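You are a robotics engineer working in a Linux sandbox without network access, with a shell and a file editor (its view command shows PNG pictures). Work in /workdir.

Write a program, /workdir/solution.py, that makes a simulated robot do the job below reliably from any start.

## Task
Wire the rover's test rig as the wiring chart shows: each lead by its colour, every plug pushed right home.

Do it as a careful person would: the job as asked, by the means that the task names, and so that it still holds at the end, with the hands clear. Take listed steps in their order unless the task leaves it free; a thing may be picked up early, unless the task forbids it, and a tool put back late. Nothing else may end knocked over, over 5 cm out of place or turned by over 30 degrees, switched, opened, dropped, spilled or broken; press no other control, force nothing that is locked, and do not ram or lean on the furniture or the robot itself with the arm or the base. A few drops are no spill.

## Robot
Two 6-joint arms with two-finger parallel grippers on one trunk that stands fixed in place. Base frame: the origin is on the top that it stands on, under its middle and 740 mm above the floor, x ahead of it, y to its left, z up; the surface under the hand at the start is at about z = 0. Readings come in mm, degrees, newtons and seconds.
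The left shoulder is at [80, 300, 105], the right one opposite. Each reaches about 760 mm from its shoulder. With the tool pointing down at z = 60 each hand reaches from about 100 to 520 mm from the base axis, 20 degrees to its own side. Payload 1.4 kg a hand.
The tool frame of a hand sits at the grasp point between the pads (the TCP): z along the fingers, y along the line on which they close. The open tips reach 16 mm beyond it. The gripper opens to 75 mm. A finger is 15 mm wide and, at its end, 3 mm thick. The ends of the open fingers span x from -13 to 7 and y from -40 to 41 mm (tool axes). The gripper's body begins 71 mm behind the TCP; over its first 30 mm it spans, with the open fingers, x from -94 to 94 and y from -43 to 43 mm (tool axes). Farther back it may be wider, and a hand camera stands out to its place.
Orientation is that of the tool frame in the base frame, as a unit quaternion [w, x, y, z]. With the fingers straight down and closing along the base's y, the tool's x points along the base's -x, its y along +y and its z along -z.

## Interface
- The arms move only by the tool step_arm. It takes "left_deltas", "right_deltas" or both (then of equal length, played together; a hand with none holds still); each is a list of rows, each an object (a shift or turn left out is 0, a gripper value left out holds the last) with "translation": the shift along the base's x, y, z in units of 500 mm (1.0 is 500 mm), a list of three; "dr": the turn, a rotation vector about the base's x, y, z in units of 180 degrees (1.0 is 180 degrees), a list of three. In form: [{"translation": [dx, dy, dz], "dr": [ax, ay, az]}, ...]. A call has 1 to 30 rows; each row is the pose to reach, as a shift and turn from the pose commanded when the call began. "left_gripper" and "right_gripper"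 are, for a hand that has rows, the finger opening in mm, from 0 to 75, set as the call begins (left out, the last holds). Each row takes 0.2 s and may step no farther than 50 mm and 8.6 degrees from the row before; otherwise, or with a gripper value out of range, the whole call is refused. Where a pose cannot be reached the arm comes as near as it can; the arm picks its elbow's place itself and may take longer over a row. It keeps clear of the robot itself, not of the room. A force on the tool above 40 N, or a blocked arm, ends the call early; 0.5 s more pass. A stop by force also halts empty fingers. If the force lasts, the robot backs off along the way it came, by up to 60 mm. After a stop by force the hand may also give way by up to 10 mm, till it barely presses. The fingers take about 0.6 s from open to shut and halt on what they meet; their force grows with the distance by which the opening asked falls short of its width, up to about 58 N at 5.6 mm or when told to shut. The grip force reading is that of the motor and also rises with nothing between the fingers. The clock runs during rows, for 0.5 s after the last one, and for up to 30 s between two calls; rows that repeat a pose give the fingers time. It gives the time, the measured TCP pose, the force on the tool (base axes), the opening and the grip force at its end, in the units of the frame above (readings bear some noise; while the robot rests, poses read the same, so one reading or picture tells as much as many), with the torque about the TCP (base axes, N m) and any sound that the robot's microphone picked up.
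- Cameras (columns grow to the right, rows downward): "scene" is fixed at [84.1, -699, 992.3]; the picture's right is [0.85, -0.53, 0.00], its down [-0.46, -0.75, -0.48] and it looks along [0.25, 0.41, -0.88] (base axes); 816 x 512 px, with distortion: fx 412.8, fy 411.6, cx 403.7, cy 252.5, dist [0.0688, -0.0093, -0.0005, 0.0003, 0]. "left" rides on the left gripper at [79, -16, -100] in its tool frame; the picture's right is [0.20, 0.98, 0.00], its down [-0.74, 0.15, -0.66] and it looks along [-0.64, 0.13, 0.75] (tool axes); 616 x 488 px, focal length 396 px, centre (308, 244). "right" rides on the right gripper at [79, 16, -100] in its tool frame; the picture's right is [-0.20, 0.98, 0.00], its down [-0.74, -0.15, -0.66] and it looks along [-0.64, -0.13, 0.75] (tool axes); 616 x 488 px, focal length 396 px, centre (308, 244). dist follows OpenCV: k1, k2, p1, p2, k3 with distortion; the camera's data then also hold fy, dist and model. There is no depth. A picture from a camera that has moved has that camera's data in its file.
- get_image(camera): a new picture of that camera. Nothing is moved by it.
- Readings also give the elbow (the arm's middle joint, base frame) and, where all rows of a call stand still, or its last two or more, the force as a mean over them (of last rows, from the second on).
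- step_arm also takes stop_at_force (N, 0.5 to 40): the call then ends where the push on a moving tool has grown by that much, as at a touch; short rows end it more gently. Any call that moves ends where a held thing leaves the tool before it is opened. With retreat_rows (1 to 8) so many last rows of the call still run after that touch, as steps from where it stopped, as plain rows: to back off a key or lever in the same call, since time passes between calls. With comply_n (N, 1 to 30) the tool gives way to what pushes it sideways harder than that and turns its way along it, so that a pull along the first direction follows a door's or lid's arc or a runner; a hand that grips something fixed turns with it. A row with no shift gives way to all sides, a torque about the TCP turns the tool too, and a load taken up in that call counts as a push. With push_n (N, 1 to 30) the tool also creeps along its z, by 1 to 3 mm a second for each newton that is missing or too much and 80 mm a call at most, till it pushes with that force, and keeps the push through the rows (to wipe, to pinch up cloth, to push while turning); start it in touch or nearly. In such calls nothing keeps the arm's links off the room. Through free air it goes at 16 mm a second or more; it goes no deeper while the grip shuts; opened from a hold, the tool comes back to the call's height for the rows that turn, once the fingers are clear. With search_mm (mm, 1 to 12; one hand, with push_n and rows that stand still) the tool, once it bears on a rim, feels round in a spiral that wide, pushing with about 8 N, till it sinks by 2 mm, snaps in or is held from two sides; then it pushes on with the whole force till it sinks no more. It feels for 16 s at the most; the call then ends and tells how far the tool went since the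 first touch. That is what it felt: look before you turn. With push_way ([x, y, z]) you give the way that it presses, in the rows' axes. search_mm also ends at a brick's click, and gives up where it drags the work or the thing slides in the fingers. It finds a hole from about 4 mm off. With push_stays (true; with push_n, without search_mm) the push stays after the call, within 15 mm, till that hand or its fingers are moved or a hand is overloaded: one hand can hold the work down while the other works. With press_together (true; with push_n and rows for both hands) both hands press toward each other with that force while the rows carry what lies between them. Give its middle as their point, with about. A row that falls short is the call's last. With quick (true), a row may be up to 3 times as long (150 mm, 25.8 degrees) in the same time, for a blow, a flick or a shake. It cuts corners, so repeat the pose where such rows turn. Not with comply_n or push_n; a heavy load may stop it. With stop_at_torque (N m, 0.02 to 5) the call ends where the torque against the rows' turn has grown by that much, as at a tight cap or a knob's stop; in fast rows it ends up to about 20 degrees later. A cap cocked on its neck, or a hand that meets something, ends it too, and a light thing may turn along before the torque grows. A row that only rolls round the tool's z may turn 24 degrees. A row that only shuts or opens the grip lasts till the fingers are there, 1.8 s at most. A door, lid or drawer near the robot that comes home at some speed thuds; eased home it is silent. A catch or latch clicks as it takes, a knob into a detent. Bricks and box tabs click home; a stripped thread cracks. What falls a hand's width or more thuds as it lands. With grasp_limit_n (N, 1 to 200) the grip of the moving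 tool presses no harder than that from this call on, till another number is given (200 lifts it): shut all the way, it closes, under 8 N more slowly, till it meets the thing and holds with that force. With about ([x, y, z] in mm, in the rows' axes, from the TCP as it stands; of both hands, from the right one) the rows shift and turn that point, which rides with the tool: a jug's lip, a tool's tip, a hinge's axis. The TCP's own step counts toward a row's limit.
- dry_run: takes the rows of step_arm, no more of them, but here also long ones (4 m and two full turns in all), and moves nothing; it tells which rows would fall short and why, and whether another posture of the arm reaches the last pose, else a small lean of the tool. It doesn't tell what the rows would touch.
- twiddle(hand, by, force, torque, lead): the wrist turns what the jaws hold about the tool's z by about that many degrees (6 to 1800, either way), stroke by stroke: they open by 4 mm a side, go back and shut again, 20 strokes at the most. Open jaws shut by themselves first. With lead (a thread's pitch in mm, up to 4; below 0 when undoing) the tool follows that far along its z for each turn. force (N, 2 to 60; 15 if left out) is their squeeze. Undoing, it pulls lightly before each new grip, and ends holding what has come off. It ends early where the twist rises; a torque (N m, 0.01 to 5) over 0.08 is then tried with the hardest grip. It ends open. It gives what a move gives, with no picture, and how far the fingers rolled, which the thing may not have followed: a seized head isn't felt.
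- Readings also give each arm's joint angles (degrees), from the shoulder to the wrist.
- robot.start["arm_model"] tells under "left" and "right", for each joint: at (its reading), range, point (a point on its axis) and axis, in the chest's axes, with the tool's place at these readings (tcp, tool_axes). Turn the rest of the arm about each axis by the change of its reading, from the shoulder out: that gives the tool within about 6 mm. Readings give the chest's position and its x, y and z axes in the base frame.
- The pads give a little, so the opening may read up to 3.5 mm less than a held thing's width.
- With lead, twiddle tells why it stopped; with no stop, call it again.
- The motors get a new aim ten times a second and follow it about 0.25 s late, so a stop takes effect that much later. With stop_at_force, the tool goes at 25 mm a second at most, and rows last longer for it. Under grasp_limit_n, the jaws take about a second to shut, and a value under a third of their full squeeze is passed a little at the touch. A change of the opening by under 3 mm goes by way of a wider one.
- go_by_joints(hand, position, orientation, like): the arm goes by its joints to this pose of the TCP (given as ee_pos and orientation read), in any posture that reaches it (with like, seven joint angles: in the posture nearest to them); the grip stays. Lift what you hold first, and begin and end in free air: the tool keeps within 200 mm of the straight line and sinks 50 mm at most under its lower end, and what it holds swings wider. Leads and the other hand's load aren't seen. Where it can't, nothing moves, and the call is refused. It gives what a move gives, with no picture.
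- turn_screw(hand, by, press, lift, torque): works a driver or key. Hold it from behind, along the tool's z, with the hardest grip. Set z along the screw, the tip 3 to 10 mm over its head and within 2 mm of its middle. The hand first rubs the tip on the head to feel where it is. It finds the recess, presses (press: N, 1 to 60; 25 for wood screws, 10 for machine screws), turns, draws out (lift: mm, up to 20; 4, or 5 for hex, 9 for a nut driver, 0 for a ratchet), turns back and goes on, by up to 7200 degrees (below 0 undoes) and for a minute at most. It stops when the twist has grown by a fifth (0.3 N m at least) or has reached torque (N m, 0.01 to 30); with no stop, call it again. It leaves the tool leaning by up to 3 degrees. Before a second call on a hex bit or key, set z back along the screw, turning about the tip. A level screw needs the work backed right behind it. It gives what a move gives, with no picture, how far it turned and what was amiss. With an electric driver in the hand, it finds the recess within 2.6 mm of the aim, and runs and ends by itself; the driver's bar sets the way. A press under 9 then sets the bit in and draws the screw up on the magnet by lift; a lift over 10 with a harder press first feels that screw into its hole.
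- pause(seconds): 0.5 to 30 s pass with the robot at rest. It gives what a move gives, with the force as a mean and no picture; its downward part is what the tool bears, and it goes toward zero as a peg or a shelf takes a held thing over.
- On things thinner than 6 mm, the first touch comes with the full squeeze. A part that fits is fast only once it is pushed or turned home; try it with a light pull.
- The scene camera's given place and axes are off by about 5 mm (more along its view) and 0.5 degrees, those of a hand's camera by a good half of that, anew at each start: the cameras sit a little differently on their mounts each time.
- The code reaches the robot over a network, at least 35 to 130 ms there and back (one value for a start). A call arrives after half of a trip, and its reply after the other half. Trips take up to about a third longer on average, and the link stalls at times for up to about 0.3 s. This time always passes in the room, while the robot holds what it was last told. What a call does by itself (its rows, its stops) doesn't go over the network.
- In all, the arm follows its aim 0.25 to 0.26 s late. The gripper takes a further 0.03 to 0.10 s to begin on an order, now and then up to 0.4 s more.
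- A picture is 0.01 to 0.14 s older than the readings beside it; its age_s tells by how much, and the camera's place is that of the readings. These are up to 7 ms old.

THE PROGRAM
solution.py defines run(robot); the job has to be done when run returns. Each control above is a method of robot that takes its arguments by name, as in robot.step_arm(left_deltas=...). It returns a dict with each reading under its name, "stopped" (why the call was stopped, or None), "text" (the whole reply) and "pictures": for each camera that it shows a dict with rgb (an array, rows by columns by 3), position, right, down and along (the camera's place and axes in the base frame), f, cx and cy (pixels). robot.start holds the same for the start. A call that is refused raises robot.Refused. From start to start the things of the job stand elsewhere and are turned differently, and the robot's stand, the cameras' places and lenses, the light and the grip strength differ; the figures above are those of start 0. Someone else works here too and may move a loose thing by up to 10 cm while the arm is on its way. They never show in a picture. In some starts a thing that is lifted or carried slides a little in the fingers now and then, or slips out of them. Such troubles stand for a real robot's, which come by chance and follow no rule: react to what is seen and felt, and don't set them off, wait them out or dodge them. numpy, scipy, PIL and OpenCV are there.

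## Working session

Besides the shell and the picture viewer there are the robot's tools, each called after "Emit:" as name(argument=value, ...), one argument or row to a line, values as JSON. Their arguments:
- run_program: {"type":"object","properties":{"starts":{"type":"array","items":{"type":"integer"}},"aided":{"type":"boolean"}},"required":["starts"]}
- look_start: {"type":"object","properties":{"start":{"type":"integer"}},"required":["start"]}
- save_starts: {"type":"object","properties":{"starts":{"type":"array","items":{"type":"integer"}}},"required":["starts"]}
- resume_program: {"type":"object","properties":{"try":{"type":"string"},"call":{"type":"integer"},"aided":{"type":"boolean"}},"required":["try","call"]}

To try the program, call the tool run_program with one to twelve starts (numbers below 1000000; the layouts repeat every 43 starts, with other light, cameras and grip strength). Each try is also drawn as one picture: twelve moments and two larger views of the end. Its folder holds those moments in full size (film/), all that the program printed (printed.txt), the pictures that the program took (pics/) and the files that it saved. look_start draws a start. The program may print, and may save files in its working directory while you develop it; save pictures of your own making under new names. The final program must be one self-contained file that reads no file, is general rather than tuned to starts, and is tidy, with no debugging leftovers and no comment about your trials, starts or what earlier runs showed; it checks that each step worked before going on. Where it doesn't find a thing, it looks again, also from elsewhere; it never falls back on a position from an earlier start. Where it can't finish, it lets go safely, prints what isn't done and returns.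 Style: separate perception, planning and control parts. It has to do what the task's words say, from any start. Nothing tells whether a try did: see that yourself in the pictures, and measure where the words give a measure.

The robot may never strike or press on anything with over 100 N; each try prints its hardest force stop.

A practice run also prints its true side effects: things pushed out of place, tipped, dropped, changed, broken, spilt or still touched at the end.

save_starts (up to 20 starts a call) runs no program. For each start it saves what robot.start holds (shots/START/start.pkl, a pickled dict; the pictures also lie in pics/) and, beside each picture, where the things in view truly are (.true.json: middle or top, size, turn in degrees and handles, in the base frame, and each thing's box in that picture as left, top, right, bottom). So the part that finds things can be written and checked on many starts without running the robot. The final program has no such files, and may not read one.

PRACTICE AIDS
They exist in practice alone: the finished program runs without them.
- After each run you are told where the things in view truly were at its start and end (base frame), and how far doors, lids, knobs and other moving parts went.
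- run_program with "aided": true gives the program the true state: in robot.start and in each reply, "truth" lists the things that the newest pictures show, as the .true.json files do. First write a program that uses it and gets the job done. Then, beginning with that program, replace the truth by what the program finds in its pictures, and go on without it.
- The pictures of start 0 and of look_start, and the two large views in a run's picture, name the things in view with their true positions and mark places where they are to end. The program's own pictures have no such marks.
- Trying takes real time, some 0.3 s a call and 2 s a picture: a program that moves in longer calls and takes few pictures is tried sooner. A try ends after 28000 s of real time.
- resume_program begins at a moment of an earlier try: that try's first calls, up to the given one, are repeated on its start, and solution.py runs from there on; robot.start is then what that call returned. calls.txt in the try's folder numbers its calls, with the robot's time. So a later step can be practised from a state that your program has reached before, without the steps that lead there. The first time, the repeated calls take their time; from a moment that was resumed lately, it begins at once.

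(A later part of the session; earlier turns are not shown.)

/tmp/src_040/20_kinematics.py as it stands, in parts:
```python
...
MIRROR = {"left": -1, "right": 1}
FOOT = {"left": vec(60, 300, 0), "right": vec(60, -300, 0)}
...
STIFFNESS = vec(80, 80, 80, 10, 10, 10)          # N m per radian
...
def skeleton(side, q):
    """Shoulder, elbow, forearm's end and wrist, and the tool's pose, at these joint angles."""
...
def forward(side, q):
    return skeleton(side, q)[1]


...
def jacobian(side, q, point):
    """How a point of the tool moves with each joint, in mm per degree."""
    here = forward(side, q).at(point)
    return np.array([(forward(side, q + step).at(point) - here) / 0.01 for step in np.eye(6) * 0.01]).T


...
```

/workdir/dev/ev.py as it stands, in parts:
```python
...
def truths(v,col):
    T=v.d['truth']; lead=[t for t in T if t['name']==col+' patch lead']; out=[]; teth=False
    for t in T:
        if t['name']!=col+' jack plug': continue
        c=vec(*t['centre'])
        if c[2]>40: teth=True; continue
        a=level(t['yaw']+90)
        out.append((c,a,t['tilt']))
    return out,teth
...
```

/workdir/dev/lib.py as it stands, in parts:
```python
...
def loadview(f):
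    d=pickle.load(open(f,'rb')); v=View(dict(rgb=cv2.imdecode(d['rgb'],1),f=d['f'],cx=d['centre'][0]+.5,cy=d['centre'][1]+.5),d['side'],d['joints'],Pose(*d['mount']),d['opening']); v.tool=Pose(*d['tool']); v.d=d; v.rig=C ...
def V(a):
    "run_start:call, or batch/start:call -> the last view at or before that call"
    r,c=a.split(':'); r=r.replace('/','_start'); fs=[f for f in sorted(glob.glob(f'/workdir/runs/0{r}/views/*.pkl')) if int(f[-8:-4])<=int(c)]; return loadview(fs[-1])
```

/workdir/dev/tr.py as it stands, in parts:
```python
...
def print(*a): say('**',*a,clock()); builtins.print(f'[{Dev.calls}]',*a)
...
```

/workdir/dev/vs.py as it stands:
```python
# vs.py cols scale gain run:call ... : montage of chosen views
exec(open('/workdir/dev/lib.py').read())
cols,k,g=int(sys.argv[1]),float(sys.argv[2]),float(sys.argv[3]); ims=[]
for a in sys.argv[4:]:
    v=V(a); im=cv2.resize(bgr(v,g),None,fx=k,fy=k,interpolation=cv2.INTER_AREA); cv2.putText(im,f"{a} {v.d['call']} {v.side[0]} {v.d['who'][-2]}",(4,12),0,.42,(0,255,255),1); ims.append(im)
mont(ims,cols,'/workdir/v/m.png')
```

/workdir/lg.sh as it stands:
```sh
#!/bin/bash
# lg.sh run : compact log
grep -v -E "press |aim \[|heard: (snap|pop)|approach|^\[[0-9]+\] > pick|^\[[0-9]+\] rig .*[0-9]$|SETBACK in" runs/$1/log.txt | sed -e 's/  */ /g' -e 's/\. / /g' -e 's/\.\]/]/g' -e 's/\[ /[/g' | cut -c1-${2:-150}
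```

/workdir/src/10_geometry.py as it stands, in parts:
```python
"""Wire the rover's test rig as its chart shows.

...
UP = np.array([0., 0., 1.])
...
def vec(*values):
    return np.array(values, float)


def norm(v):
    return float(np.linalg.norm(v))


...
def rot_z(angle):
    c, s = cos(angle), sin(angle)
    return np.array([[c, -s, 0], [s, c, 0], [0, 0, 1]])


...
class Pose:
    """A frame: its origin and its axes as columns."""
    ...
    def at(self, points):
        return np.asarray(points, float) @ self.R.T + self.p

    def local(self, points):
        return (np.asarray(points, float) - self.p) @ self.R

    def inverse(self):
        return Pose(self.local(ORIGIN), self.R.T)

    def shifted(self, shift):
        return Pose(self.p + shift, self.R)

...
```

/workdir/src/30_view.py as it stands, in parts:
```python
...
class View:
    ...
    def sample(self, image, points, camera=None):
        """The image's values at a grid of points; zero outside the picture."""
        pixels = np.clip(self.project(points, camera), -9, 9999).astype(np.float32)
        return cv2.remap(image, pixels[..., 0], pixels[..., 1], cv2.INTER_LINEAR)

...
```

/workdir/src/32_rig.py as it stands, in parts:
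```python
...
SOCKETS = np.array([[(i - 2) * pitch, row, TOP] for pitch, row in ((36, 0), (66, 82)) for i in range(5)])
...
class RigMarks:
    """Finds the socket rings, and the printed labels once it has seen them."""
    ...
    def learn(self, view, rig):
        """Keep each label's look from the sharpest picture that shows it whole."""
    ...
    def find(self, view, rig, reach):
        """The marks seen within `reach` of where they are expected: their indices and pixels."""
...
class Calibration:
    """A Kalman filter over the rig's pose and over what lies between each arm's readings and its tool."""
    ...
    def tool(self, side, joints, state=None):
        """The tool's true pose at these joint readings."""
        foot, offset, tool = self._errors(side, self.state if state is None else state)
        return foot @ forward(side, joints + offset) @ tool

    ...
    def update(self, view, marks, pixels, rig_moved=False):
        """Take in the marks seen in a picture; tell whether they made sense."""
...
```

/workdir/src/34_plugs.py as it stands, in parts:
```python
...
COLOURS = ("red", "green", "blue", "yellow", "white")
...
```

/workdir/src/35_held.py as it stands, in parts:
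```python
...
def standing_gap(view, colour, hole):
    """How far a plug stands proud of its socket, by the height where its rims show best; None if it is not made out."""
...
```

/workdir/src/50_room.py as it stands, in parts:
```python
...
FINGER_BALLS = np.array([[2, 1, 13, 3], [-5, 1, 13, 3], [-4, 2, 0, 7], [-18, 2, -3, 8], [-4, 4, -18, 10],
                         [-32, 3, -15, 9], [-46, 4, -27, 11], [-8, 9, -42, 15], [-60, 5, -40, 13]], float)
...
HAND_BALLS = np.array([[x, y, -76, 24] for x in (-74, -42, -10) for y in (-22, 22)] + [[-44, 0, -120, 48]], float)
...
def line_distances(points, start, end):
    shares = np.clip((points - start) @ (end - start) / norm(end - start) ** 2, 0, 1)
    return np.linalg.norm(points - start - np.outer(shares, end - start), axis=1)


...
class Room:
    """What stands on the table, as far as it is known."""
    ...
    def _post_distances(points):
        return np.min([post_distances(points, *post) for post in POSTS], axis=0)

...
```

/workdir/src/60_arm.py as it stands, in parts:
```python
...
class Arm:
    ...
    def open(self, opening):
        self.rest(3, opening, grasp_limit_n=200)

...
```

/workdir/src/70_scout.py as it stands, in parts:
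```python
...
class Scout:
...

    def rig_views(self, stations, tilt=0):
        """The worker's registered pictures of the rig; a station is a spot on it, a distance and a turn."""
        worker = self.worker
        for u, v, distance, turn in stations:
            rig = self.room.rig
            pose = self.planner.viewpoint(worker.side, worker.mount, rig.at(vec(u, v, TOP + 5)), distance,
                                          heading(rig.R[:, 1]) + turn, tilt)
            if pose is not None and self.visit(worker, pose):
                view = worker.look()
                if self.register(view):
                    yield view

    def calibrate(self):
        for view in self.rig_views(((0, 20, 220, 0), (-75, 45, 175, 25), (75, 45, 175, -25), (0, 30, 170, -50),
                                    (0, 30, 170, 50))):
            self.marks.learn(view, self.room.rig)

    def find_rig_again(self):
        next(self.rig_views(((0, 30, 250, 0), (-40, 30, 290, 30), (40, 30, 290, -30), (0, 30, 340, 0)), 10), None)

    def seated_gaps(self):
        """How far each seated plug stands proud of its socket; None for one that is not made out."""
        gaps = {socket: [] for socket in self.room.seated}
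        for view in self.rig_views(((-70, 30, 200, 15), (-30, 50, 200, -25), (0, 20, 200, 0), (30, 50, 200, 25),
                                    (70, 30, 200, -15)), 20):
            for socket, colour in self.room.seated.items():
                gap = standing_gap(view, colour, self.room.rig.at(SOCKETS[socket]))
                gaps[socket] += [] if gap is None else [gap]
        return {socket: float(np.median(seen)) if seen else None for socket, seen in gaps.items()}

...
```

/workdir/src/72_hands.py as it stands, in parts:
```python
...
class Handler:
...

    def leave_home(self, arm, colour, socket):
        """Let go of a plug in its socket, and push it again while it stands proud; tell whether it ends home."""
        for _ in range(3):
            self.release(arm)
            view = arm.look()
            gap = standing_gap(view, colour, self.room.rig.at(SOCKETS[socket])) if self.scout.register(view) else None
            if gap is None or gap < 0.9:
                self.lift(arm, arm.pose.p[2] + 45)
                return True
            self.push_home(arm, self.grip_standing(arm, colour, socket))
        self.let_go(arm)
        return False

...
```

```bash
cd /workdir; export OMP_NUM_THREADS=1; python3 dev/vs.py 3 0.9 1.2 42/1:403 42/10:621 42/3:386 42/3:365 42/1:394 42/5:52; ls runs/042_start1/pics | tail -12
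```

```text
426_left.json
426_left.png
441_left.json
441_left.png
445_right.json
445_right.png
448_left.json
448_left.png
451_left.json
451_left.png
465_left.json
465_left.png
```

View /workdir/v/m.png

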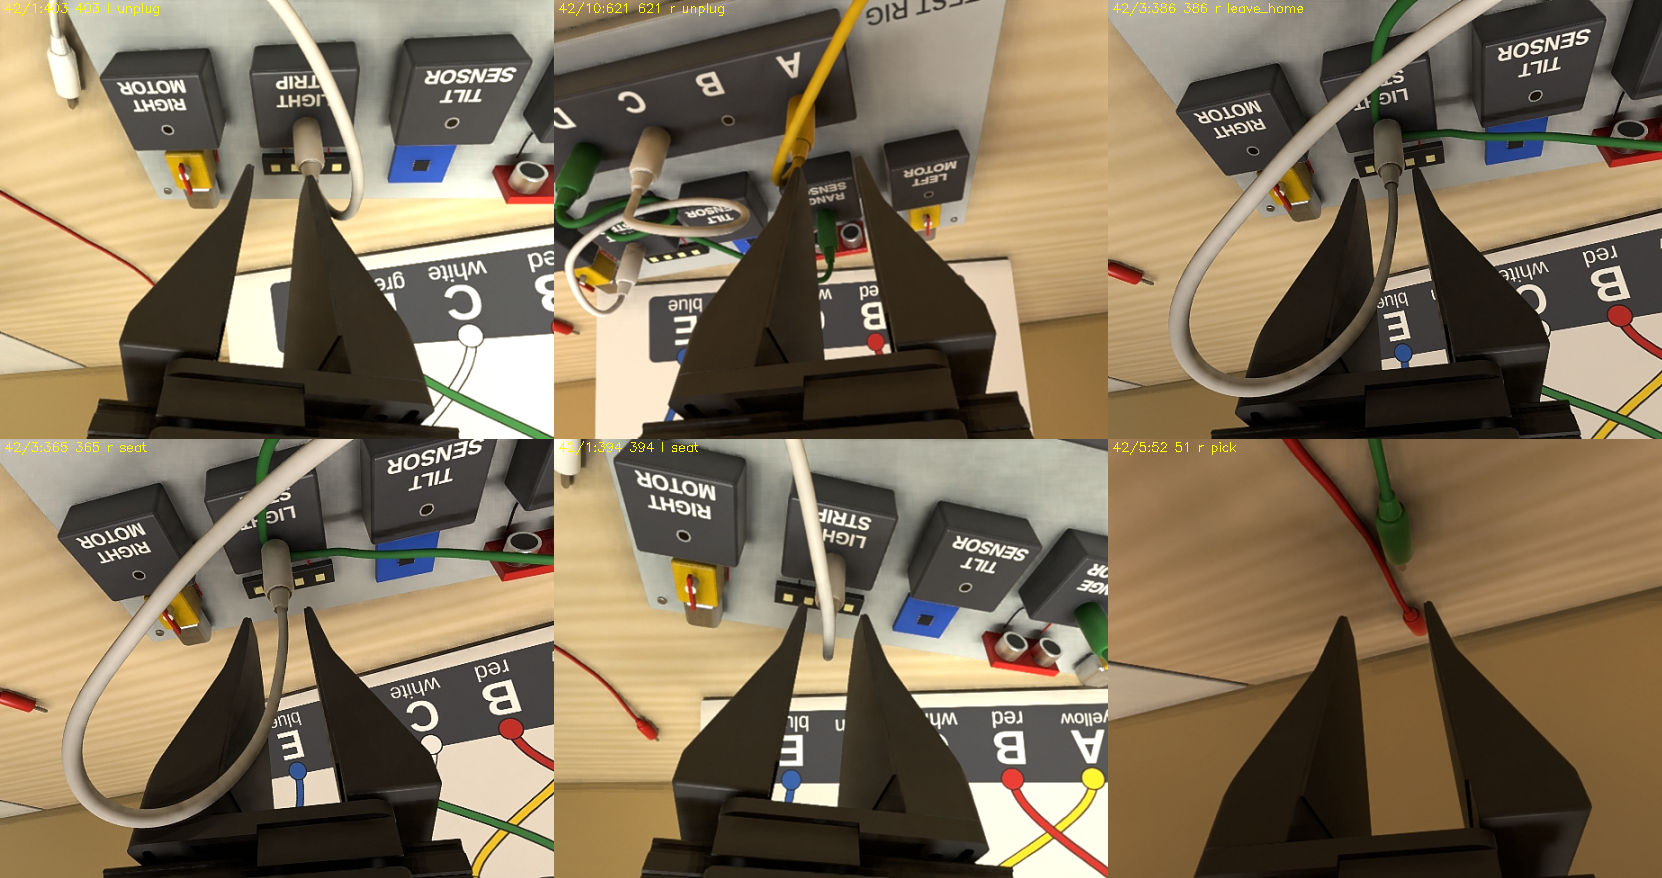

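```bash
cd /workdir; export OMP_NUM_THREADS=1; ls runs/042_start3/views | tr '\n' ' '; python3 dev/vs.py 3 0.9 1.2 42/3:300 42/3:310 42/3:329 42/3:331 42/3:342 42/3:404
```

```text
0004.pkl 0006.pkl 0009.pkl 0011.pkl 0013.pkl 0015.pkl 0017.pkl 0019.pkl 0021.pkl 0023.pkl 0026.pkl 0028.pkl 0031.pkl 0033.pkl 0035.pkl 0038.pkl 0040.pkl 0043.pkl 0045.pkl 0058.pkl 0079.pkl 0081.pkl 0091.pkl 0117.pkl 0120.pkl 0122.pkl 0124.pkl 0126.pkl 0134.pkl 0154.pkl 0156.pkl 0166.pkl 0194.pkl 0198.pkl 0204.pkl 0207.pkl 0209.pkl 0211.pkl 0213.pkl 0226.pkl 0228.pkl 0242.pkl 0263.pkl 0265.pkl 0275.pkl 0294.pkl 0297.pkl 0299.pkl 0301.pkl 0310.pkl 0329.pkl 0331.pkl 0342.pkl 0365.pkl 0367.pkl 0384.pkl 0386.pkl 0404.pkl 0407.pkl 0409.pkl 0426.pkl 0429.pkl 0432.pkl 0435.pkl 0438.pkl 0440.pkl 0442.pkl 0445.pkl 0448.pkl 0450.pkl 
```

View /workdir/v/m.png

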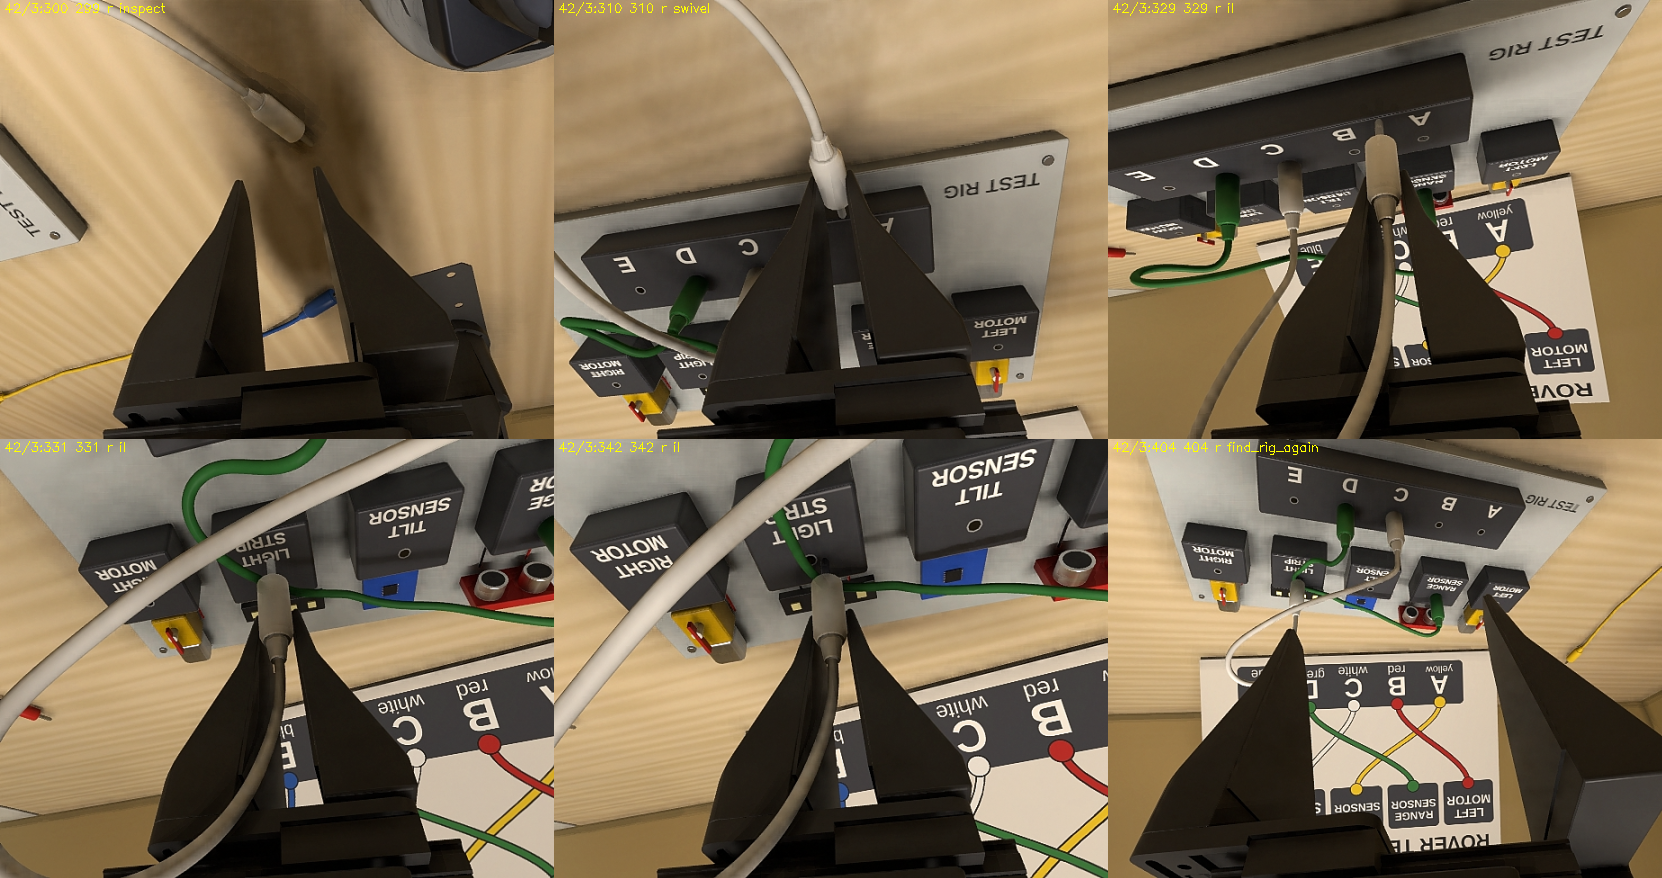

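```bash
cd /workdir; for s in 0 1 2 3 4 5 6 7 8 9 10 11; do echo "== $s $(grep -m1 ' rig ' runs/042_start$s/log.txt | cut -d' ' -f2- | tr -s ' ')"; grep -E "> lay_out|swivel S|swivel None|PUSH|search \[|> unplug|< pick" runs/042_start$s/log.txt | python3 -c "
import sys,re
L=[l.strip() for l in sys.stdin]
st=0
for l in L:
    l=re.sub(r'\s+',' ',l).replace('. ',' ').replace('.]',']').replace('[ ','[')
    if 'lay_out' in l: out=l.split('> lay_out ')[1].split(' ',1)[1]; st=1; c=l.split()[0]
    elif st==1 and 'swivel' in l: out+=' '+l.split('swivel ')[1]
    elif st==1 and 'PUSH True' in l: st=2
    elif st==2 and 'search' in l: out+=' -> '+l.split('search ')[1]; st=3
    elif st==3: print(c,out,'UNPLUG' if 'unplug' in l else ''); st=0
"; done
```

```text
== 0 rig [ 254.3 -187.1 0. ] -71 right t26 w39 c7
[60] L(D end [-106 -126]) S([150 -41 0] y18 a-68 t34) -> [green[101 -212 9] rig[-29 -155] y110 d14 s0.90] UNPLUG
[131] L(D end [185 -118]) S([150 -41 0] y18 a-45 t34) -> [green[214 -394 8] rig[179 -106] y-72 d5 s0.87] 
[267] L(D end [-106 -127]) -> [green[125 -143 9] rig[-87 -110] y84 d13 s0.87] UNPLUG
[316] L(D end [-106 -126]) S([-36 -28 18.5] y18 a-45 t34) -> [green[109 -120 8] rig[-114 -118] y99 d11 s0.85] UNPLUG
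[390] L(D end [163 -141]) -> [white[598 116 5] rig[-186 420] y-5 d0 s0.77 white[317 150 4] rig[-306 163] y171 d-0 s0.71] 
[452] L(LIGHT STRIP end [256 88]) S([150 -41 0] y18 a-67 t34) -> [white[407 -446 8] rig[288 63] y-61 d11 s0.86] 
== 1 rig [296.9 197.7 0. ] -107 left t32 w56 c9
[73] L(RANGE SENSOR end [-256 86]) S([-135 -41 0] y-19 a-68 t34) -> [green[406 441 6] rig[-274 25] y65 d-3 s0.86] 
[223] L(RANGE SENSOR end [-256 85]) -> [green[448 413 6] rig[-262 74] y36 d-4 s0.84] 
[316] L(LIGHT STRIP end [254 112]) S([135 -41 0] y-19 a-70 t34) -> [white[295 -12 7] rig[189 67] y-40 d10 s0.84] UNPLUG
== 2 rig [ 264.7 -187.3 0. ] -100 right t26 w48 c7
[54] L(D end [-108 -124]) S([-135 -41 0] y-11 a-68 t34) -> [green[117 -67 8] rig[-94 -170] y87 d12 s0.82] 
[242] L(C end [-144 -124]) S([-135 -41 0] y-11 a-67 t34) -> [white[162 -55 7] rig[-114 -128] y74 d9 s0.82] 
== 3 rig [ 271.6 -106.3 0. ] -98 right t27 w41 c7
[53] L(D end [-115 -115]) S([135 -41 0] y-7 a-69 t34) -> [green[124 -10 8] rig[-77 -153] y82 d10 s0.85] 
[237] L(C end [-129 -139]) S([-54 -28 18.5] y-7 a-61 t34) -> [white[107 47 7] rig[-131 -177] y117 d6 s0.74] 
== 4 rig [ 258.4 -219.5 0. ] -77 right t26 w42 c7
[71] L(D end [175 -129]) S([150 -41 0] y13 a-61 t34) -> [] UNPLUG
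[154] L(D end [149 -153]) S([128 54 18.5] y13 a-45 t34) -> [green[141 -434 5] rig[183 -163] y-104 d-0 s0.83] 
[432] L(LIGHT STRIP end [256 71]) S([150 -41 0] y13 a-70 t34) -> [white[334 -485 8] rig[278 12] y-67 d18 s0.81] 
[619] L(A end [-261 -22]) S([-150 -41 0] y13 a-68 t34) -> [yellow[165 53 8] rig[-285 -28] y74 d14 s0.78] 
[865] L(LEFT MOTOR end [-302 -4]) S([-135 -41 0] y13 a-62 t34) -> [red[151 80 15] rig[-314 -37] y108 d31 s0.85] 
[1061] L(RIGHT MOTOR end [317 39]) S([150 -41 0] y13 a-67 t34) -> [blue[327 -546 7] rig[335 -8] y-76 d13 s0.79] 
== 5 rig [ 281.2 -237.6 0. ] -84 right t26 w46 c7
== 6 rig [259.1 158.1 0. ] -84 left t35 w58 c9
[74] L(RANGE SENSOR end [-257 72]) S([-170 10 0] y-83 a-68 t34) -> [green[258 428 7] rig[-268 28] y79 d11 s0.79] 
[223] L(LIGHT STRIP end [255 59]) S([135 -41 0] y7 a-71 t34) -> [white[318 -107 10] rig[269 23] y-67 d21 s0.81] 
[368] L(A end [-29 -185]) S([-170 10 0] y-83 a-68 t34) -> [yellow[102 238 23] rig[-99 -150] y-52 d53 s0.73] UNPLUG
[445] L(A end [-29 -185]) -> [yellow[34 171 9] rig[-40 -225] y-143 d18 s0.77] UNPLUG
[519] L(A end [-29 -185]) -> [yellow[39 161 9] rig[-29 -222] y-136 d12 s0.74] UNPLUG
[579] L(A end [-29 -185]) -> [yellow[41 168 9] rig[-37 -219] y-137 d14 s0.76] UNPLUG
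[636] L(A end [-29 -185]) -> [yellow[42 167 9] rig[-36 -218] y-138 d13 s0.76] UNPLUG
[698] L(A end [-262 -10]) -> [yellow[253 360 8] rig[-201 16] y40 d8 s0.83] 
[868] L(LEFT MOTOR end [-317 40]) S([-120 -41 0] y22 a-68 t34) -> [red[201 461 8] rig[-308 -24] y91 d7 s0.84] 
== 7 rig [ 241.3 -233.1 0. ] -79 right t27 w35 c7
[61] L(D end [174 -131]) S([150 -41 0] y13 a-56 t34) -> [green[74 -365 8] rig[103 -194] y169 d14 s0.87] UNPLUG
[133] L(D end [174 -131]) -> [green[178 -392 7] rig[153 -100] y-51 d4 s0.85] UNPLUG
[187] L(D end [174 -131]) -> [green[194 -449 6] rig[213 -98] y-83 d0 s0.85] 
== 8 rig [238.4 124.8 0. ] -77 left t37 w54 c13
== 9 rig [ 288.9 -240. 0. ] -108 right t63 w102 c18
== 10 rig [ 260.2 -187.6 0. ] -88 right t25 w34 c7
[74] L(RANGE SENSOR end [-256 84]) S([-120 -41 0] y16 a-68 t34) -> [green[264 74 8] rig[-266 2] y84 d14 s0.80] 
[310] L(LIGHT STRIP end [253 47]) S([170 10 0] y76 a-68 t34) -> [white[253 -455 8] rig[263 -14] y-82 d16 s0.75] 
[492] L(A end [-262 2]) S([-135 -41 0] y1 a-68 t29) -> [yellow[234 89 6] rig[-282 -28] y68 d-3 s0.82] 
== 11 rig [ 236.3 -190.9 0. ] -80 right t25 w36 c7
[57] L(D end [-60 -164]) S([-54 -28 18.5] y10 a-62 t34) -> [green[87 -215 20] rig[-4 -152] y-107 d32 s0.84] UNPLUG
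[135] L(D end [-60 -164]) -> [green[28 -124 7] rig[-104 -194] y174 d5 s0.83] 
```

```bash
cd /workdir; export OMP_NUM_THREADS=1; sed -n 98,105p runs/042_start7/log.txt | cut -c1-220; sed -n 8,12p runs/042_start5/log.txt | cut -c1-220; python3 - <<'E'
exec(open('/workdir/dev/lib.py').read())
for a in ('42/5:51','42/7:372','42/1:403','42/10:621'):
    v=V(a); print(a,v.d['call'],v.joints,v.tool.p,v.d['who'])
E
sed -n 366,374p runs/042_start7/calls.txt;  ./lg.sh 042_start0 | tail -32
```

```text
[367]      aim [0.1 0.5] h 6.1 lean 1.9 lower True -0.5
[368]       press -1.0 3 step 1.1 depth 3.9 w 10.8 F [3.8, -0.7, 5.6] turn [ 0.1 -0.7 -0. ]
[369]       press -1.0 7 step 5.2 depth 9.0 w 10.8 F [0.1, -0.9, 8.8] turn [0.2 0.3 0.1]
[370]    ! heard: snap
[370]       press -1.0 11 step 5.5 depth 14.5 w 10.8 F [0.6, -0.6, 13.5] turn [-0.1  0.5  0. ]
[371]    ! right hand out of reach, approached as far as the arm can: row 1 (row 1: the arm would meet the robot's body; short by 9.0 mm and 2.0 degrees)
[372] ** Trying again: the right arm was stopped: out of reach. t610 w949 c67
[374]    ! heard: pop
[46] search [green[ 548. -635.    5.] rig[405. 237.] y-20 d-1 s0.85 green[ 270. -536.    5.] rig[288. -35.] y160 d0 s0.81]
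[46] > pick right green[ 548. -635.    5.] rig[405. 237.] y-20 d-1 s0.85 G(right t34 away)
[52]    ! stopped stopped in row 4 (right hand): the force on the tool passed its limit at 40 N (the readings are from after the stop); the commanded pose is now the measured one
[53]   SETBACK in pick the right arm was stopped: stopped in row 4 (right hand): the force on the tool passed its limit at 40 N (the readings are from after the stop); the commanded pose is now the measured one
[53] ** Trying again: the right arm was stopped: stopped in row 4 (right hand): the force on the tool passed its limit at 40 N (the readings are from after the stop); the commanded pose is now the measured one. t94 w125 
42/5:51 51 [-34.43  58.15  36.97  47.48  81.83 -17.53] [ 543.53 -637.82   54.6 ] ['take', 'g', 'pick', 'look']
42/7:372 355 [ 12.6  -28.78 136.36  48.37  96.8   12.29] [ 248.89 -247.32   79.8 ] ['g', '_measure_miss', 'il', 'look']
42/1:403 403 [33.54 17.07 91.75 64.12 85.93  2.63] [342.08  95.1   93.09] ['lay_out_anew', 'g', 'unplug', 'grip_standing']
42/10:621 621 [ 41.4   -1.37 110.61  60.07  96.17  38.57] [ 262.33 -112.25   99.37] ['lay_out_anew', 'g', 'unplug', 'grip_standing']
366 603.0 s step_arm
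367 604.0 s step_arm
368 605.2 s step_arm
369 606.5 s step_arm
370 607.8 s step_arm
371 608.6 s step_arm
372 609.5 s go_by_joints
373 610.9 s step_arm
374 612.4 s step_arm
[373] gap green None true g0.5
[376] search [green[109 -120 8] rig[-114 -118] y99 d11 s0.85]
[376] > unplug right green 3
[378] gap green None true g0.5
[390] > lay_out right L(D end [163 -141])
[394] sits True slant 12.0 s 15.1 x -2.4 y -0.2 sc 0.69
[420] PUSH True green D slant 11.0 s 13.6 x -0.6 y 0.1 sc 0.66 t668 w1088 c74
[423] gap green None true g0.5
[424] search [white[598 116 5] rig[-186 420] y-5 d0 s0.77 white[317 150 4] rig[-306 163] y171 d-0 s0.71]
[424] > relay left white[317 150 4] rig[-306 163] y171 d-0 s0.71 G(left t7 toward) white[134 10 6] rig[-230 -55] y-160 d-0 s0.00
[435] < pick [white[313 150 3] rig[-307 159] y170 d-1 s0.79 G(left t0 toward)] 1s
[440] search [white[134 10 6] rig[-230 -55] y-160 d-0 s0.00 white[418 75 6] rig[-203 236] y13 d0 s0.00]
[452] < pick [white[417 82 2] rig[-211 237] y10 d1 s0.63 G(right t22 away)] 1s
[452] > lay_out right L(LIGHT STRIP end [256 88])
[455] swivel S([150 -41 0] y18 a-67 t34)
[478] sits True slant 4.0 s 15.2 x 7.2 y 0.4 sc 0.92
[506] PUSH True white LIGHT STRIP slant 4.2 s 14.2 x 7.9 y 0.4 sc 0.86 t800 w1309 c83
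[509] gap white 0.75 true w0.5 g0.5
[512] search [white[407 -446 8] rig[288 63] y-61 d11 s0.86]
[523] grip 0.1 44.5 at [410.6 -447 16.7]
[523] ** Trying again: the fingers did not close on the white plug alone t823 w1336 c85
[530] search [white[405 -445 7] rig[287 61] y-61 d9 s0.86]
[541] < pick [white[405 -447 8] rig[289 60] y-63 d-1 s0.83 G(right t22 away)] 1s
[541] swivel S([150 -41 0] y18 a-69 t34)
[565] sits True slant 1.5 s 11.6 x 8.0 y 0.4 sc 0.78
[599] PUSH True white C slant 1.1 s 12.1 x 7.9 y 0.4 sc 0.89 t931 w1534 c91
[602] gap white 0.25 true w0.5 w0.5 g0.5
[603] search [yellow[420 168 5] rig[-291 266] y16 d0 s0.84 yellow[141 88 5] rig[-301 -23] y-166 d-0 s0.82]
[605] ** Trying again: the yellow plug lies out of reach t941 w1552 c93
[612] search [yellow[422 168 6] rig[-290 270] y13 d-0 s0.85 yellow[145 88 7] rig[-300 -19] y-165 d0 s0.82]
[615] ** Trying again: the yellow plug lies out of reach t963 w1574 c97
[617] ** Not done, since dev cap Still to be wired: yellow, red, blue, green t969 w1580 c98
```

```bash
cd /workdir; export OMP_NUM_THREADS=1; python3 - <<'E'
exec(open('/workdir/dev/lib.py').read())
def terms(side,q):
    fingers = FINGER_BALLS + vec(0, 6, 0, 0)
    hand = np.vstack([fingers, fingers * vec(1, -1, 1, 1), HAND_BALLS, vec(86, 17 * MIRROR[side], -108, 26)])
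    (shoulder, elbow, knuckle, wrist), tool = skeleton(side, q)
    pts=tool.at(hand[:,:3])
    return (line_distances(pts, shoulder, elbow) - hand[:, 3]).min() - 35, (Room._post_distances(pts)-hand[:,3]).min(), pts[-1]-FOOT[side]
import os
rows=[]
for s in range(12):
    for f in sorted(glob.glob(f'runs/042_start{s}/views/*.pkl')):
        d=pickle.load(open(f,'rb'))
        if '_measure_miss' in d['who']:
            side,q=d['side'],d['joints']; tip=vec(12,0,38)
            P=forward(side,q); q=inverse(side,P.shifted(-UP*16.5))
            ld=np.degrees(np.degrees(jacobian(side,q,tip)).T@(-UP*15)/1000/STIFFNESS)
            rows.append((terms(side,q+ld)[0],s,d['call'],q,terms(side,q),terms(side,q+ld),ld))
for r in sorted(rows,key=lambda r:r[0])[:10]: print(r[1],r[2],r[3].round(0),np.round(r[4][:2]),np.round(r[5][:2]),r[5][2].round(0),r[6].round(1))
E
```

```text
7 355 [ 13. -28. 140.  44.  97.  12.] [20.  3.] [ -3. -21.] [ 50.  50. 123.] [ 0.   2.   3.4  5.5 -1.   0.1]
7 210 [ 12. -14. 130.  53.  91.  -3.] [27. 17.] [17.  5.] [ 87.  29. 143.] [ 0.   1.9  2.6 -0.2 -0.5  0.1]
7 149 [ 10. -17. 132.  52.  94.  11.] [36. 21.] [24.  9.] [ 81.  52. 140.] [ 0.   1.9  2.7  0.7 -0.2  0.1]
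4 205 [ 12. -11. 128.  54.  90.  -4.] [32. 23.] [25. 13.] [ 96.  30. 144.] [ 0.   1.9  2.5 -1.3 -0.4  0.1]
4 188 [ 13. -11. 128.  54.  90.  -4.] [33. 24.] [25. 14.] [ 95.  32. 145.] [ 0.   1.9  2.5 -1.1 -0.5  0.1]
0 165 [ 23. -12. 128.  50.  91.  -1.] [44. 31.] [30. 17.] [ 92.  53. 140.] [ 0.   2.2  2.8  0.9 -0.5  0.1]
10 262 [ 20. -13. 128.  51.  90.   4.] [44. 32.] [30. 17.] [ 87.  59. 144.] [ 0.   2.1  2.8  1.1  0.3 -0.1]
4 1193 [  4. -10. 127.  53.  88. -13.] [40. 30.] [31. 20.] [107.  -1. 144.] [ 0.   2.1  2.6 -0.6 -0.5  0. ]
0 282 [ 22. -10. 127.  52.  91.  -2.] [46. 35.] [35. 23.] [ 98.  53. 143.] [ 0.   2.2  2.7  0.1 -0.4  0.1]
6 477 [ 18. -13. 129.  51.  91.  11.] [49. 35.] [37. 22.] [ 87. -69. 142.] [ 0.   2.1  2.7  0.7  0.7 -0.1]
```

```bash
cd /workdir; export OMP_NUM_THREADS=1; cat > dev/g1.py <<'E'
exec(open('/workdir/dev/lib.py').read())
import collections
def registered(v,rm):
    cal=Calibration(); cal.state=v.d['state'].copy()
    # re-register alone: wide slack
    cal.covariance=np.diag(np.r_[[.5,.5,.2],np.tile(np.r_[[.1]*6,[.3]*6,[1]*3,[.1]*3,[.3]*3,[.1]*3],2)]**2); cal.last_joints[v.side]=v.joints
    for reach in (8,8):
        m,px=rm.find(v,cal.rig,reach)
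        if len(m)<3 or not cal.update(v,m,px): return None
        v.tool=cal.tool(v.side,v.joints)
    return cal.rig
out=[]
for run in sorted(glob.glob('/workdir/runs/%s_start*'%sys.argv[1])):
    rm=RigMarks(); T=None
    for f in sorted(glob.glob(run+'/views/*.pkl')):
        d=pickle.load(open(f,'rb')); who=d['who']
        if 'calibrate' in who and 'rig_views' in who:
            v=loadview(f); rig=registered(v,rm)
            if rig is not None: rm.learn(v,rig)
        T=next((t for t in d['truth'] if t['name']=='test rig'),T)
        if not({'leave_home','grip_standing','seated_gaps','find_rig_again'}&set(who)) or T is None: continue
        v=loadview(f); rig=registered(v,rm)
        if rig is None: continue
        TR=Pose(vec(*T['centre'][:2],0)+rot_z(T['yaw'])@[0,-60,0],rot_z(T['yaw']))
        seated={}
        for t in d['truth']:
            if t['name'].endswith('jack plug') and 45<t['centre'][2]<66:
                p=TR.local(vec(*t['centre'])); i=int(np.argmin(np.linalg.norm((SOCKETS-p)[:,:2],axis=1)))
                if norm((SOCKETS[i]-p)[:2])<4: seated[i]=(t['name'].split()[0],t['centre'][2]-51)
        out.append((f,(v.tool.p,v.tool.R),(rig.p,rig.R),seated,who))
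pickle.dump(out,open('/workdir/v/gaps_%s.pkl'%sys.argv[1],'wb')); print(len(out))
E
time python3 dev/g1.py 042; cat > dev/g2.py <<'E'
exec(open('/workdir/dev/lib.py').read())
import collections
R=collections.defaultdict(list)
for b in sys.argv[1:]:
  for f,tool,rig,seated,who in pickle.load(open('/workdir/v/gaps_%s.pkl'%b,'rb')):
    v=loadview(f); v.tool=Pose(*tool); rig=Pose(*rig)
    for i in range(10):
        hole=rig.at(SOCKETS[i]); ok=v.sample(v.clear,hole+np.outer([0,10,20,30],UP)[None]).min()>.5
        if not ok: continue
        if i in seated:
            c,g=seated[i]; R[c].append((standing_gap(v,c,hole),g,f[15:],i))
        else:
            for c in COLOURS: R['no '+c].append((standing_gap(v,c,hole),0,f[15:],i))
for k,L in sorted(R.items()):
    e=np.array([a-g for a,g,*_ in L if a is not None])
    print(k,len(L),'None',len(L)-len(e), 'err',np.percentile(e,[2,10,50,90,98]) if len(e) else '', 'big',(np.abs(e)>1).sum())
    if not k.startswith('no'): print('    ',[(f[3:].replace('_start','').replace('/views/',':')[:-4],i,a,round(g,1)) for a,g,f,i in L if a is not None and abs(a-g)>1][:8])
E
time python3 dev/g2.py 042
```

```text
142
blue 9 None 0 err [-0.71 -0.55  0.    0.05  0.21] big 0
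     []
green 143 None 13 err [-0.96 -0.5   0.    0.25  3.32] big 8
     [('start10:0458', 6, -0.25, 1.0), ('start10:0572', 6, -1.25, 1.0), ('start10:0634', 6, -1.0, 1.0), ('start2:0323', 3, 7.5, 0.0), ('start4:0587', 6, 3.0, 0.0), ('start4:1225', 3, 3.75, 0.0), ('start4:1231', 6, 7.75, 0.0), ('start7:0175', 3, 1.75, 0.0)]
no blue 633 None 624 err [-0.3   0.5   1.25  6.05  6.21] big 5
no green 633 None 631 err [7.75 7.75 7.75 7.75 7.75] big 2
no red 633 None 633 err  big 0
no white 633 None 563 err [0.5  0.75 4.12 7.75 7.75] big 60
no yellow 633 None 626 err [2.25 2.25 2.75 3.25 3.25] big 7
red 26 None 0 err [-0.38 -0.12  0.25  0.25  0.38] big 0
     []
white 103 None 1 err [-1.5  -1.    0.25  0.98  7.75] big 17
     [('start1:0378', 8, 2.0, 0.0), ('start10:0365', 8, 1.75, 0.0), ('start4:0718', 8, -1.5, 0.0), ('start4:0818', 8, 7.75, 0.0), ('start4:1027', 8, -1.25, 0.0), ('start4:1227', 8, -1.5, 0.0), ('start4:1229', 8, -1.5, 0.0), ('start4:1231', 8, 3.75, 0.0)]
yellow 46 None 2 err [-0.25  0.    0.5   1.25  2.75] big 6
     [('start4:0816', 7, 2.75, 0.0), ('start4:1233', 7, 2.75, 0.0), ('start6:1176', 0, 1.25, 0.0), ('start6:1182', 0, 1.25, 0.0), ('start6:1194', 0, 1.25, 0.0), ('start6:1200', 0, 1.5, 0.0)]
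real	2m32.467s
user	2m32.154s
sys	0m2.369s

real	0m38.725s
user	0m38.236s
sys	0m0.741s
```

```bash
cd /workdir; grep -n -E "true|press|PUSH|heard" runs/042_start10/log.txt | sed -n 1,60p | cut -c1-130 | sed -e 's/  */ /g'; grep -h -o -E "true .*" runs/042_start*/log.txt | tr ' ' '\n' | grep -E '^[a-z][0-9]' | cut -c2- | sort | uniq -c
```

```text
21:[124] press -1.0 3 step 4.4 depth 6.3 w 10.9 F [7.3, 2.3, 4.4] turn [ 0.1 0.4 -0.3]
22:[125] press -1.0 7 step 2.0 depth 8.3 w 10.9 F [6.6, 2.7, 9.6] turn [-0.2 -0.3 -0.1]
23:[126] ! heard: snap
24:[126] press -1.0 11 step 5.5 depth 13.7 w 10.9 F [0.2, 2.7, 13.8] turn [-0.1 0.1 -0.2]
25:[127] press -1.0 15 step 0.6 depth 14.3 w 10.9 F [3.2, 1.2, 21.8] turn [-0.2 0.1 0.3]
26:[128] PUSH True green RANGE SENSOR slant 13.0 s 16.7 x 6.4 y 0.0 sc 0.90 t201 w321 c25
27:[131] gap green 0.0 true g0.5
50:[268] press -1.0 3 step 1.6 depth 3.9 w 10.9 F [3.9, 3.9, 4.3] turn [0.1 0. 0.1]
51:[269] press -1.0 7 step 3.8 depth 7.7 w 10.9 F [3.2, -1.1, 6.8] turn [-0.1 0. 0.1]
52:[270] ! heard: snap
53:[270] press -1.0 11 step 6.2 depth 13.9 w 10.9 F [0.9, -0.6, 11.8] turn [-0.1 0.2 0.1]
54:[271] press -1.0 15 step 0.3 depth 14.2 w 10.9 F [2.8, 0.5, 18.6] turn [ 0.1 -0.7 0.2]
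55:[272] PUSH True green D slant 14.8 s 20.8 x 7.3 y -0.1 sc 0.91 t406 w686 c47
56:[275] gap green -0.5 true g0.5 g0.5
70:[357] press -1.0 3 step 1.3 depth 3.8 w 11.0 F [7.8, -0.6, 4.9] turn [-0. -0. 0.]
71:[358] press -1.0 7 step 1.8 depth 5.6 w 11.0 F [7.3, 0.5, 10.4] turn [-0.1 -0.1 0. ]
72:[359] ! heard: snap
73:[359] press -1.0 11 step 5.3 depth 10.9 w 11.0 F [-3.3, -0.1, 9.8] turn [-0.1 -0.1 0. ]
74:[360] press -1.0 15 step 0.6 depth 11.5 w 11.0 F [3.8, -0.8, 22.1] turn [-0.2 -0.1 -0.1]
75:[361] press -1.0 19 step 0.4 depth 11.9 w 11.0 F [1.8, -0.5, 24.8] turn [ 0.1 -0. 0. ]
76:[362] PUSH True white LIGHT STRIP slant 2.3 s 15.8 x 7.9 y 0.4 sc 0.87 t546 w953 c56
77:[365] gap white 1.75 true w0.5 g0.5 g1.5
78:[367] gap white 0.25 true w0.5 g0.5 g1.5
79:[377] press -1.0 3 step 0.3 depth 14.4 w 11.1 F [5.6, 0.8, 7.1] turn [-0.1 -0.3 0.1]
80:[378] press -1.0 7 step 0.5 depth 14.9 w 11.1 F [1.1, -0.7, 13.0] turn [-0.1 -0. -0. ]
81:[379] press -1.0 11 step 0.4 depth 15.4 w 11.1 F [1.2, -0.9, 18.9] turn [-0.4 -0. -0. ]
82:[380] press -1.0 15 step 0.5 depth 15.9 w 11.1 F [0.7, 1.7, 23.4] turn [-0.2 0.1 -0.1]
83:[384] gap white -0.25 true w0.5 g0.5 g1.5
92:[450] press -1.0 3 step 3.6 depth 5.0 w 11.1 F [6.7, 1.2, 5.4] turn [ 0.2 0.2 -0.1]
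93:[451] press -1.0 7 step 2.5 depth 7.5 w 11.1 F [4.1, 1.2, 9.7] turn [ 0.4 -0.2 -0. ]
94:[452] ! heard: snap
95:[452] press -1.0 11 step 5.6 depth 13.1 w 11.1 F [0.3, -1.7, 16.8] turn [ 0.2 0.3 -0. ]
96:[453] press -1.0 15 step 0.8 depth 13.9 w 11.1 F [0.8, -0.9, 23.7] turn [ 0.1 0.4 -0.2]
97:[454] press -1.0 19 step 2.6 depth 16.5 w 11.1 F [2.3, -1.1, 25.6] turn [-0.3 0.9 -0.1]
98:[455] PUSH True white C slant 9.7 s 16.6 x 6.2 y 0.1 sc 0.91 t674 w1224 c68
99:[458] gap white -0.75 true w0.5 w0.5 g0.5 g1.5
113:[541] press -1.0 3 step 4.5 depth 3.0 w 11.0 F [4.7, 6.1, 5.3] turn [-0.3 -0.4 -0. ]
114:[542] press -1.0 7 step 2.1 depth 5.1 w 11.0 F [3.6, 3.8, 9.6] turn [-0.2 -0.5 0.1]
115:[543] ! heard: snap
116:[543] press -1.0 11 step 5.4 depth 10.4 w 11.0 F [0.9, 1.2, 14.6] turn [-0.1 -0.3 -0. ]
117:[544] press -1.0 15 step 0.4 depth 10.9 w 11.0 F [-0.4, -1.2, 20.4] turn [-0.1 -0.4 0.2]
118:[545] press -1.0 19 step 0.3 depth 11.2 w 11.0 F [0.6, 1.1, 25.5] turn [-0.1 -0.2 -0.2]
119:[546] PUSH True yellow A slant -1.4 s 11.2 x 8.6 y 0.5 sc 0.87 t816 w1448 c77
120:[549] gap yellow 0.75 true y0.5 w0.5 w0.5 g0.5 g1.5
144:[621] gap yellow 0.0 true y0.5 w0.5 w0.5 g0.5 g1.5
    231 0.5
     23 1.5
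      2 10.5
      1 156
      1 1989
      2 3.5
      1 3520
      2 4.5
```

```bash
cd /workdir; cat dev/e22.py dev/ed.py dev/p1.py dev/smoke.py; python3 --version
```

```text
exec(open('/workdir/dev/ev.py').read())
def one(run):
    out=[]; votes=np.zeros((10,5))
    for f in sorted(glob.glob(run+'/views/*.pkl'))[:30]:
        if pickle.load(open(f,'rb'))['who'][-2]!='read_chart': continue
        v=loadview(f); ch=find_chart(v,room_of(v).likely_chart); s=dot_votes(v,ch)
        if s is not None: votes+=s
        out.append(('-' if s is None else ''.join('rgbyw'[r.argmax()] if r.any() else '.' for r in s))+' %d,%d,%d,%d'%(*ch.p,heading(ch.R[:,0])))
    return run[5:],out,wiring_of(votes,2) is not None
with mp.Pool(2) as P:
    for r in P.map(one,sorted(glob.glob('runs/042*'))): print(*r)
def sub(f,a,b):
    f=f if '/' in f else [__import__('glob').glob(f'/workdir/src/{f}*')][0][0]
    s=open(f).read(); assert s.count(a)==1,(f,a[:70],s.count(a)); open(f,'w').write(s.replace(a,b))
def cut(f,a,b,new):
    "replace from a up to (not including) b; b None = end"
    f=f if '/' in f else [__import__('glob').glob(f'/workdir/src/{f}*')][0][0]
    s=open(f).read(); assert s.count(a)==1,(f,a[:70],s.count(a)); i=s.index(a); j=len(s) if b is None else s.index(b,i+1); open(f,'w').write(s[:i]+new+s[j:])
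exec(open('/workdir/dev/lib.py').read())
WIRING=dict(green=(3,6),white=(2,8),yellow=(0,7),red=(1,5),blue=(4,9))
for s in map(int,sys.argv[1:]):
    T=[t for c in('scene','left','right') for t in json.load(open(f'shots/{s}/pics/000_{c}.true.json'))['things']]; N={t['name']:t for t in T}
    if 'test rig' not in N: continue
    cal=Calibration(); r=N['test rig']; cal.guess_rig(Pose(vec(*r['centre'][:2],0)+rot_z(r['yaw'])@[0,-60,0],rot_z(r['yaw']))); room=Room(cal); P=Planner(room); W='right' if r['centre'][1]<0 else 'left'
    room.chart=room.likely_chart; out=[]; mount=loadview('runs/038_start12/views/0085.pkl').mount
    for c,ss in WIRING.items():
        t=time.time(); L=P.layout(W,c,ss); t=time.time()-t
        if L is None: out.append(c+' None'); room.seated.update({k:c for k in ss}); continue
        ups=[P.upright(W,mount,Plug(c,GRIP_POINT,rot_y(a)@UP),L.socket) is not None for a in (0,15,30)]
        room.seated[L.socket]=c; g=P.grasp(W,L.free_end,True); sw=g and P.swivel(W,g.slant(L.free_end),L.free_end.middle,L.socket); o=[k for k in ss if k!=L.socket][0]
        ups+=[P.upright(W,mount,Plug(c,GRIP_POINT,rot_y(a)@UP),o) is not None for a in (0,15,30)]; room.seated[o]=c
        I=lambda p:','.join('%d'%x for x in cal.rig.local(p)[:2].round())
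        out.append(f"{c[0]}{L.socket} ({I(L.free_end.middle)}) t{g and g.tilt} sw{sw and (I(sw.corner),round(wrap(sw.yaw-r['yaw'])),sw.last_tilt)} {'' if all(ups) else ''.join('01'[u] for u in ups)} {t:.0f}s".replace("'",''))
    print(s,' | '.join(out))
# smoke.py seed : runs solution.py against a fake robot with random outcomes, to catch exceptions
import sys,os,pickle,random,numpy as np,glob
os.makedirs('/tmp/smoke',exist_ok=True); src=open('/workdir/solution.py').read(); start=pickle.load(open('/workdir/shots/0/start.pkl','rb')); os.chdir('/tmp/smoke')
G={'__name__':'sol'}; import types; m=types.ModuleType('sol'); sys.modules['sol']=m; G=m.__dict__
head,_,tail=src.partition('# ---------------------------------------------------------------- development hooks')
exec(compile(head,'solution.py','exec'),G); globals().update({k:v for k,v in G.items() if not k.startswith('__')})
R=random.Random(int(sys.argv[1])); P=float(sys.argv[2]) if len(sys.argv)>2 else .1
class Fake:
    class Refused(Exception): pass
    def __init__(s):
        s.start=start; s.pose={k:tool_reading(start,k) for k in SIDES}; s.w=dict(left=75,right=75); s.f=0; s.t=0
        s.mount={k:s.pose[k].inverse()@camera_reading(start['pictures'][k]) for k in SIDES}
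    def reply(s,text=''):
        d=dict(time=s.t,text=text,stopped='force' if R.random()<P/60 and s.t>9 else None)
        for k in SIDES:
            x,y,z,w=Rotation.from_matrix(s.pose[k].R).as_quat(); d.update({k+'_ee_pos':list(s.pose[k].p),k+'_orientation':[w,x,y,z],k+'_gripper_width':s.w[k],k+'_finger_force':s.f,k+'_contact_force':[0,0,0]})
        return d
    def go_by_joints(s,**a): return s.reply()
    def step_arm(s,**a):
        for k in SIDES:
            if k+'_deltas' in a:
                r=a[k+'_deltas'][-1]; s.t+=.5+.2*len(a[k+'_deltas']); s.pose[k]=Pose(s.pose[k].p+np.array(r['translation'])*500,rot(np.array(r['dr'])*180)@s.pose[k].R)
                if k+'_gripper' in a: s.w[k]=a[k+'_gripper'] or (11 if R.random()>P/2 else 0)
        s.f=5 if a.get('grasp_limit_n')==1 else s.f
        return s.reply(R.choice(['heard: snap']*10+['']*10+['heard: pop']*(R.random()<.02)))
    def get_image(s,camera):
        c=s.pose[camera]@s.mount[camera]; return dict(text='',pictures={camera:dict(start['pictures'][camera],position=c.p,right=c.R[:,0],down=c.R[:,1],along=c.R[:,2])})
LEADS=dict(green=((201,-521),(507,-543)),red=((360,-459),(650,-558)),white=((306,152),(610,119)),yellow=((135,84),(429,170)),blue=((301,274),(606,262)))
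def find_plugs(view,colour,is_open,tethered):
    job=JOB[0]; is_open(vec(300,0,6))
    if R.random()<P: return []
    if tethered: return [job.layouts[colour].free_end]
    if job.room.plugs[colour]: return job.room.plugs[colour]
    a,b=[vec(*p,6) for p in LEADS[colour]]; return [Plug(colour,a,unit(a-b),.8),Plug(colour,b,unit(b-a),.8)]
JOB=[]; ji=Job.__init__
def init(s,r): JOB.append(s); ji(s,r)
Job.__init__=init
def take(s,view,reach,least):
    s.calibration.guess_rig(Pose(vec(260,-190,0),rot_z(-80))); return R.random()>P
Scout._take_marks=take; RigMarks.learn=lambda *a:None
G.update(find_plugs=find_plugs,measure_mount=lambda v:v.mount,find_chart=lambda v,g:g,read_chart=lambda v,c:dict(green=(3,6),white=(2,8),yellow=(0,7),red=(1,5),blue=(4,9)),
  fit_plug=lambda v,p,t:p,fit_held=lambda v,c,p,d,s=0:Plug(c,vec(5,0,10),rot_y(15)@UP,.3 if R.random()<P/2 else .8),standing_gap=lambda *a:R.choice([None,2.]) if R.random()<P*2 else 0.)
low=Insertion._lower
def lower(s,tip,floor):
    low(s,tip,floor+6); return R.random()<.4
Insertion._lower=lower
if tail: exec(compile('\n'*head.count('\n')+tail,'solution.py','exec'),G); G['MAX_SETBACKS']=99; G['pickle']=types.SimpleNamespace(dump=lambda *a:0)
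f=Fake(); G['run'](f); print('END',f.t)
Python 3.13.15
```

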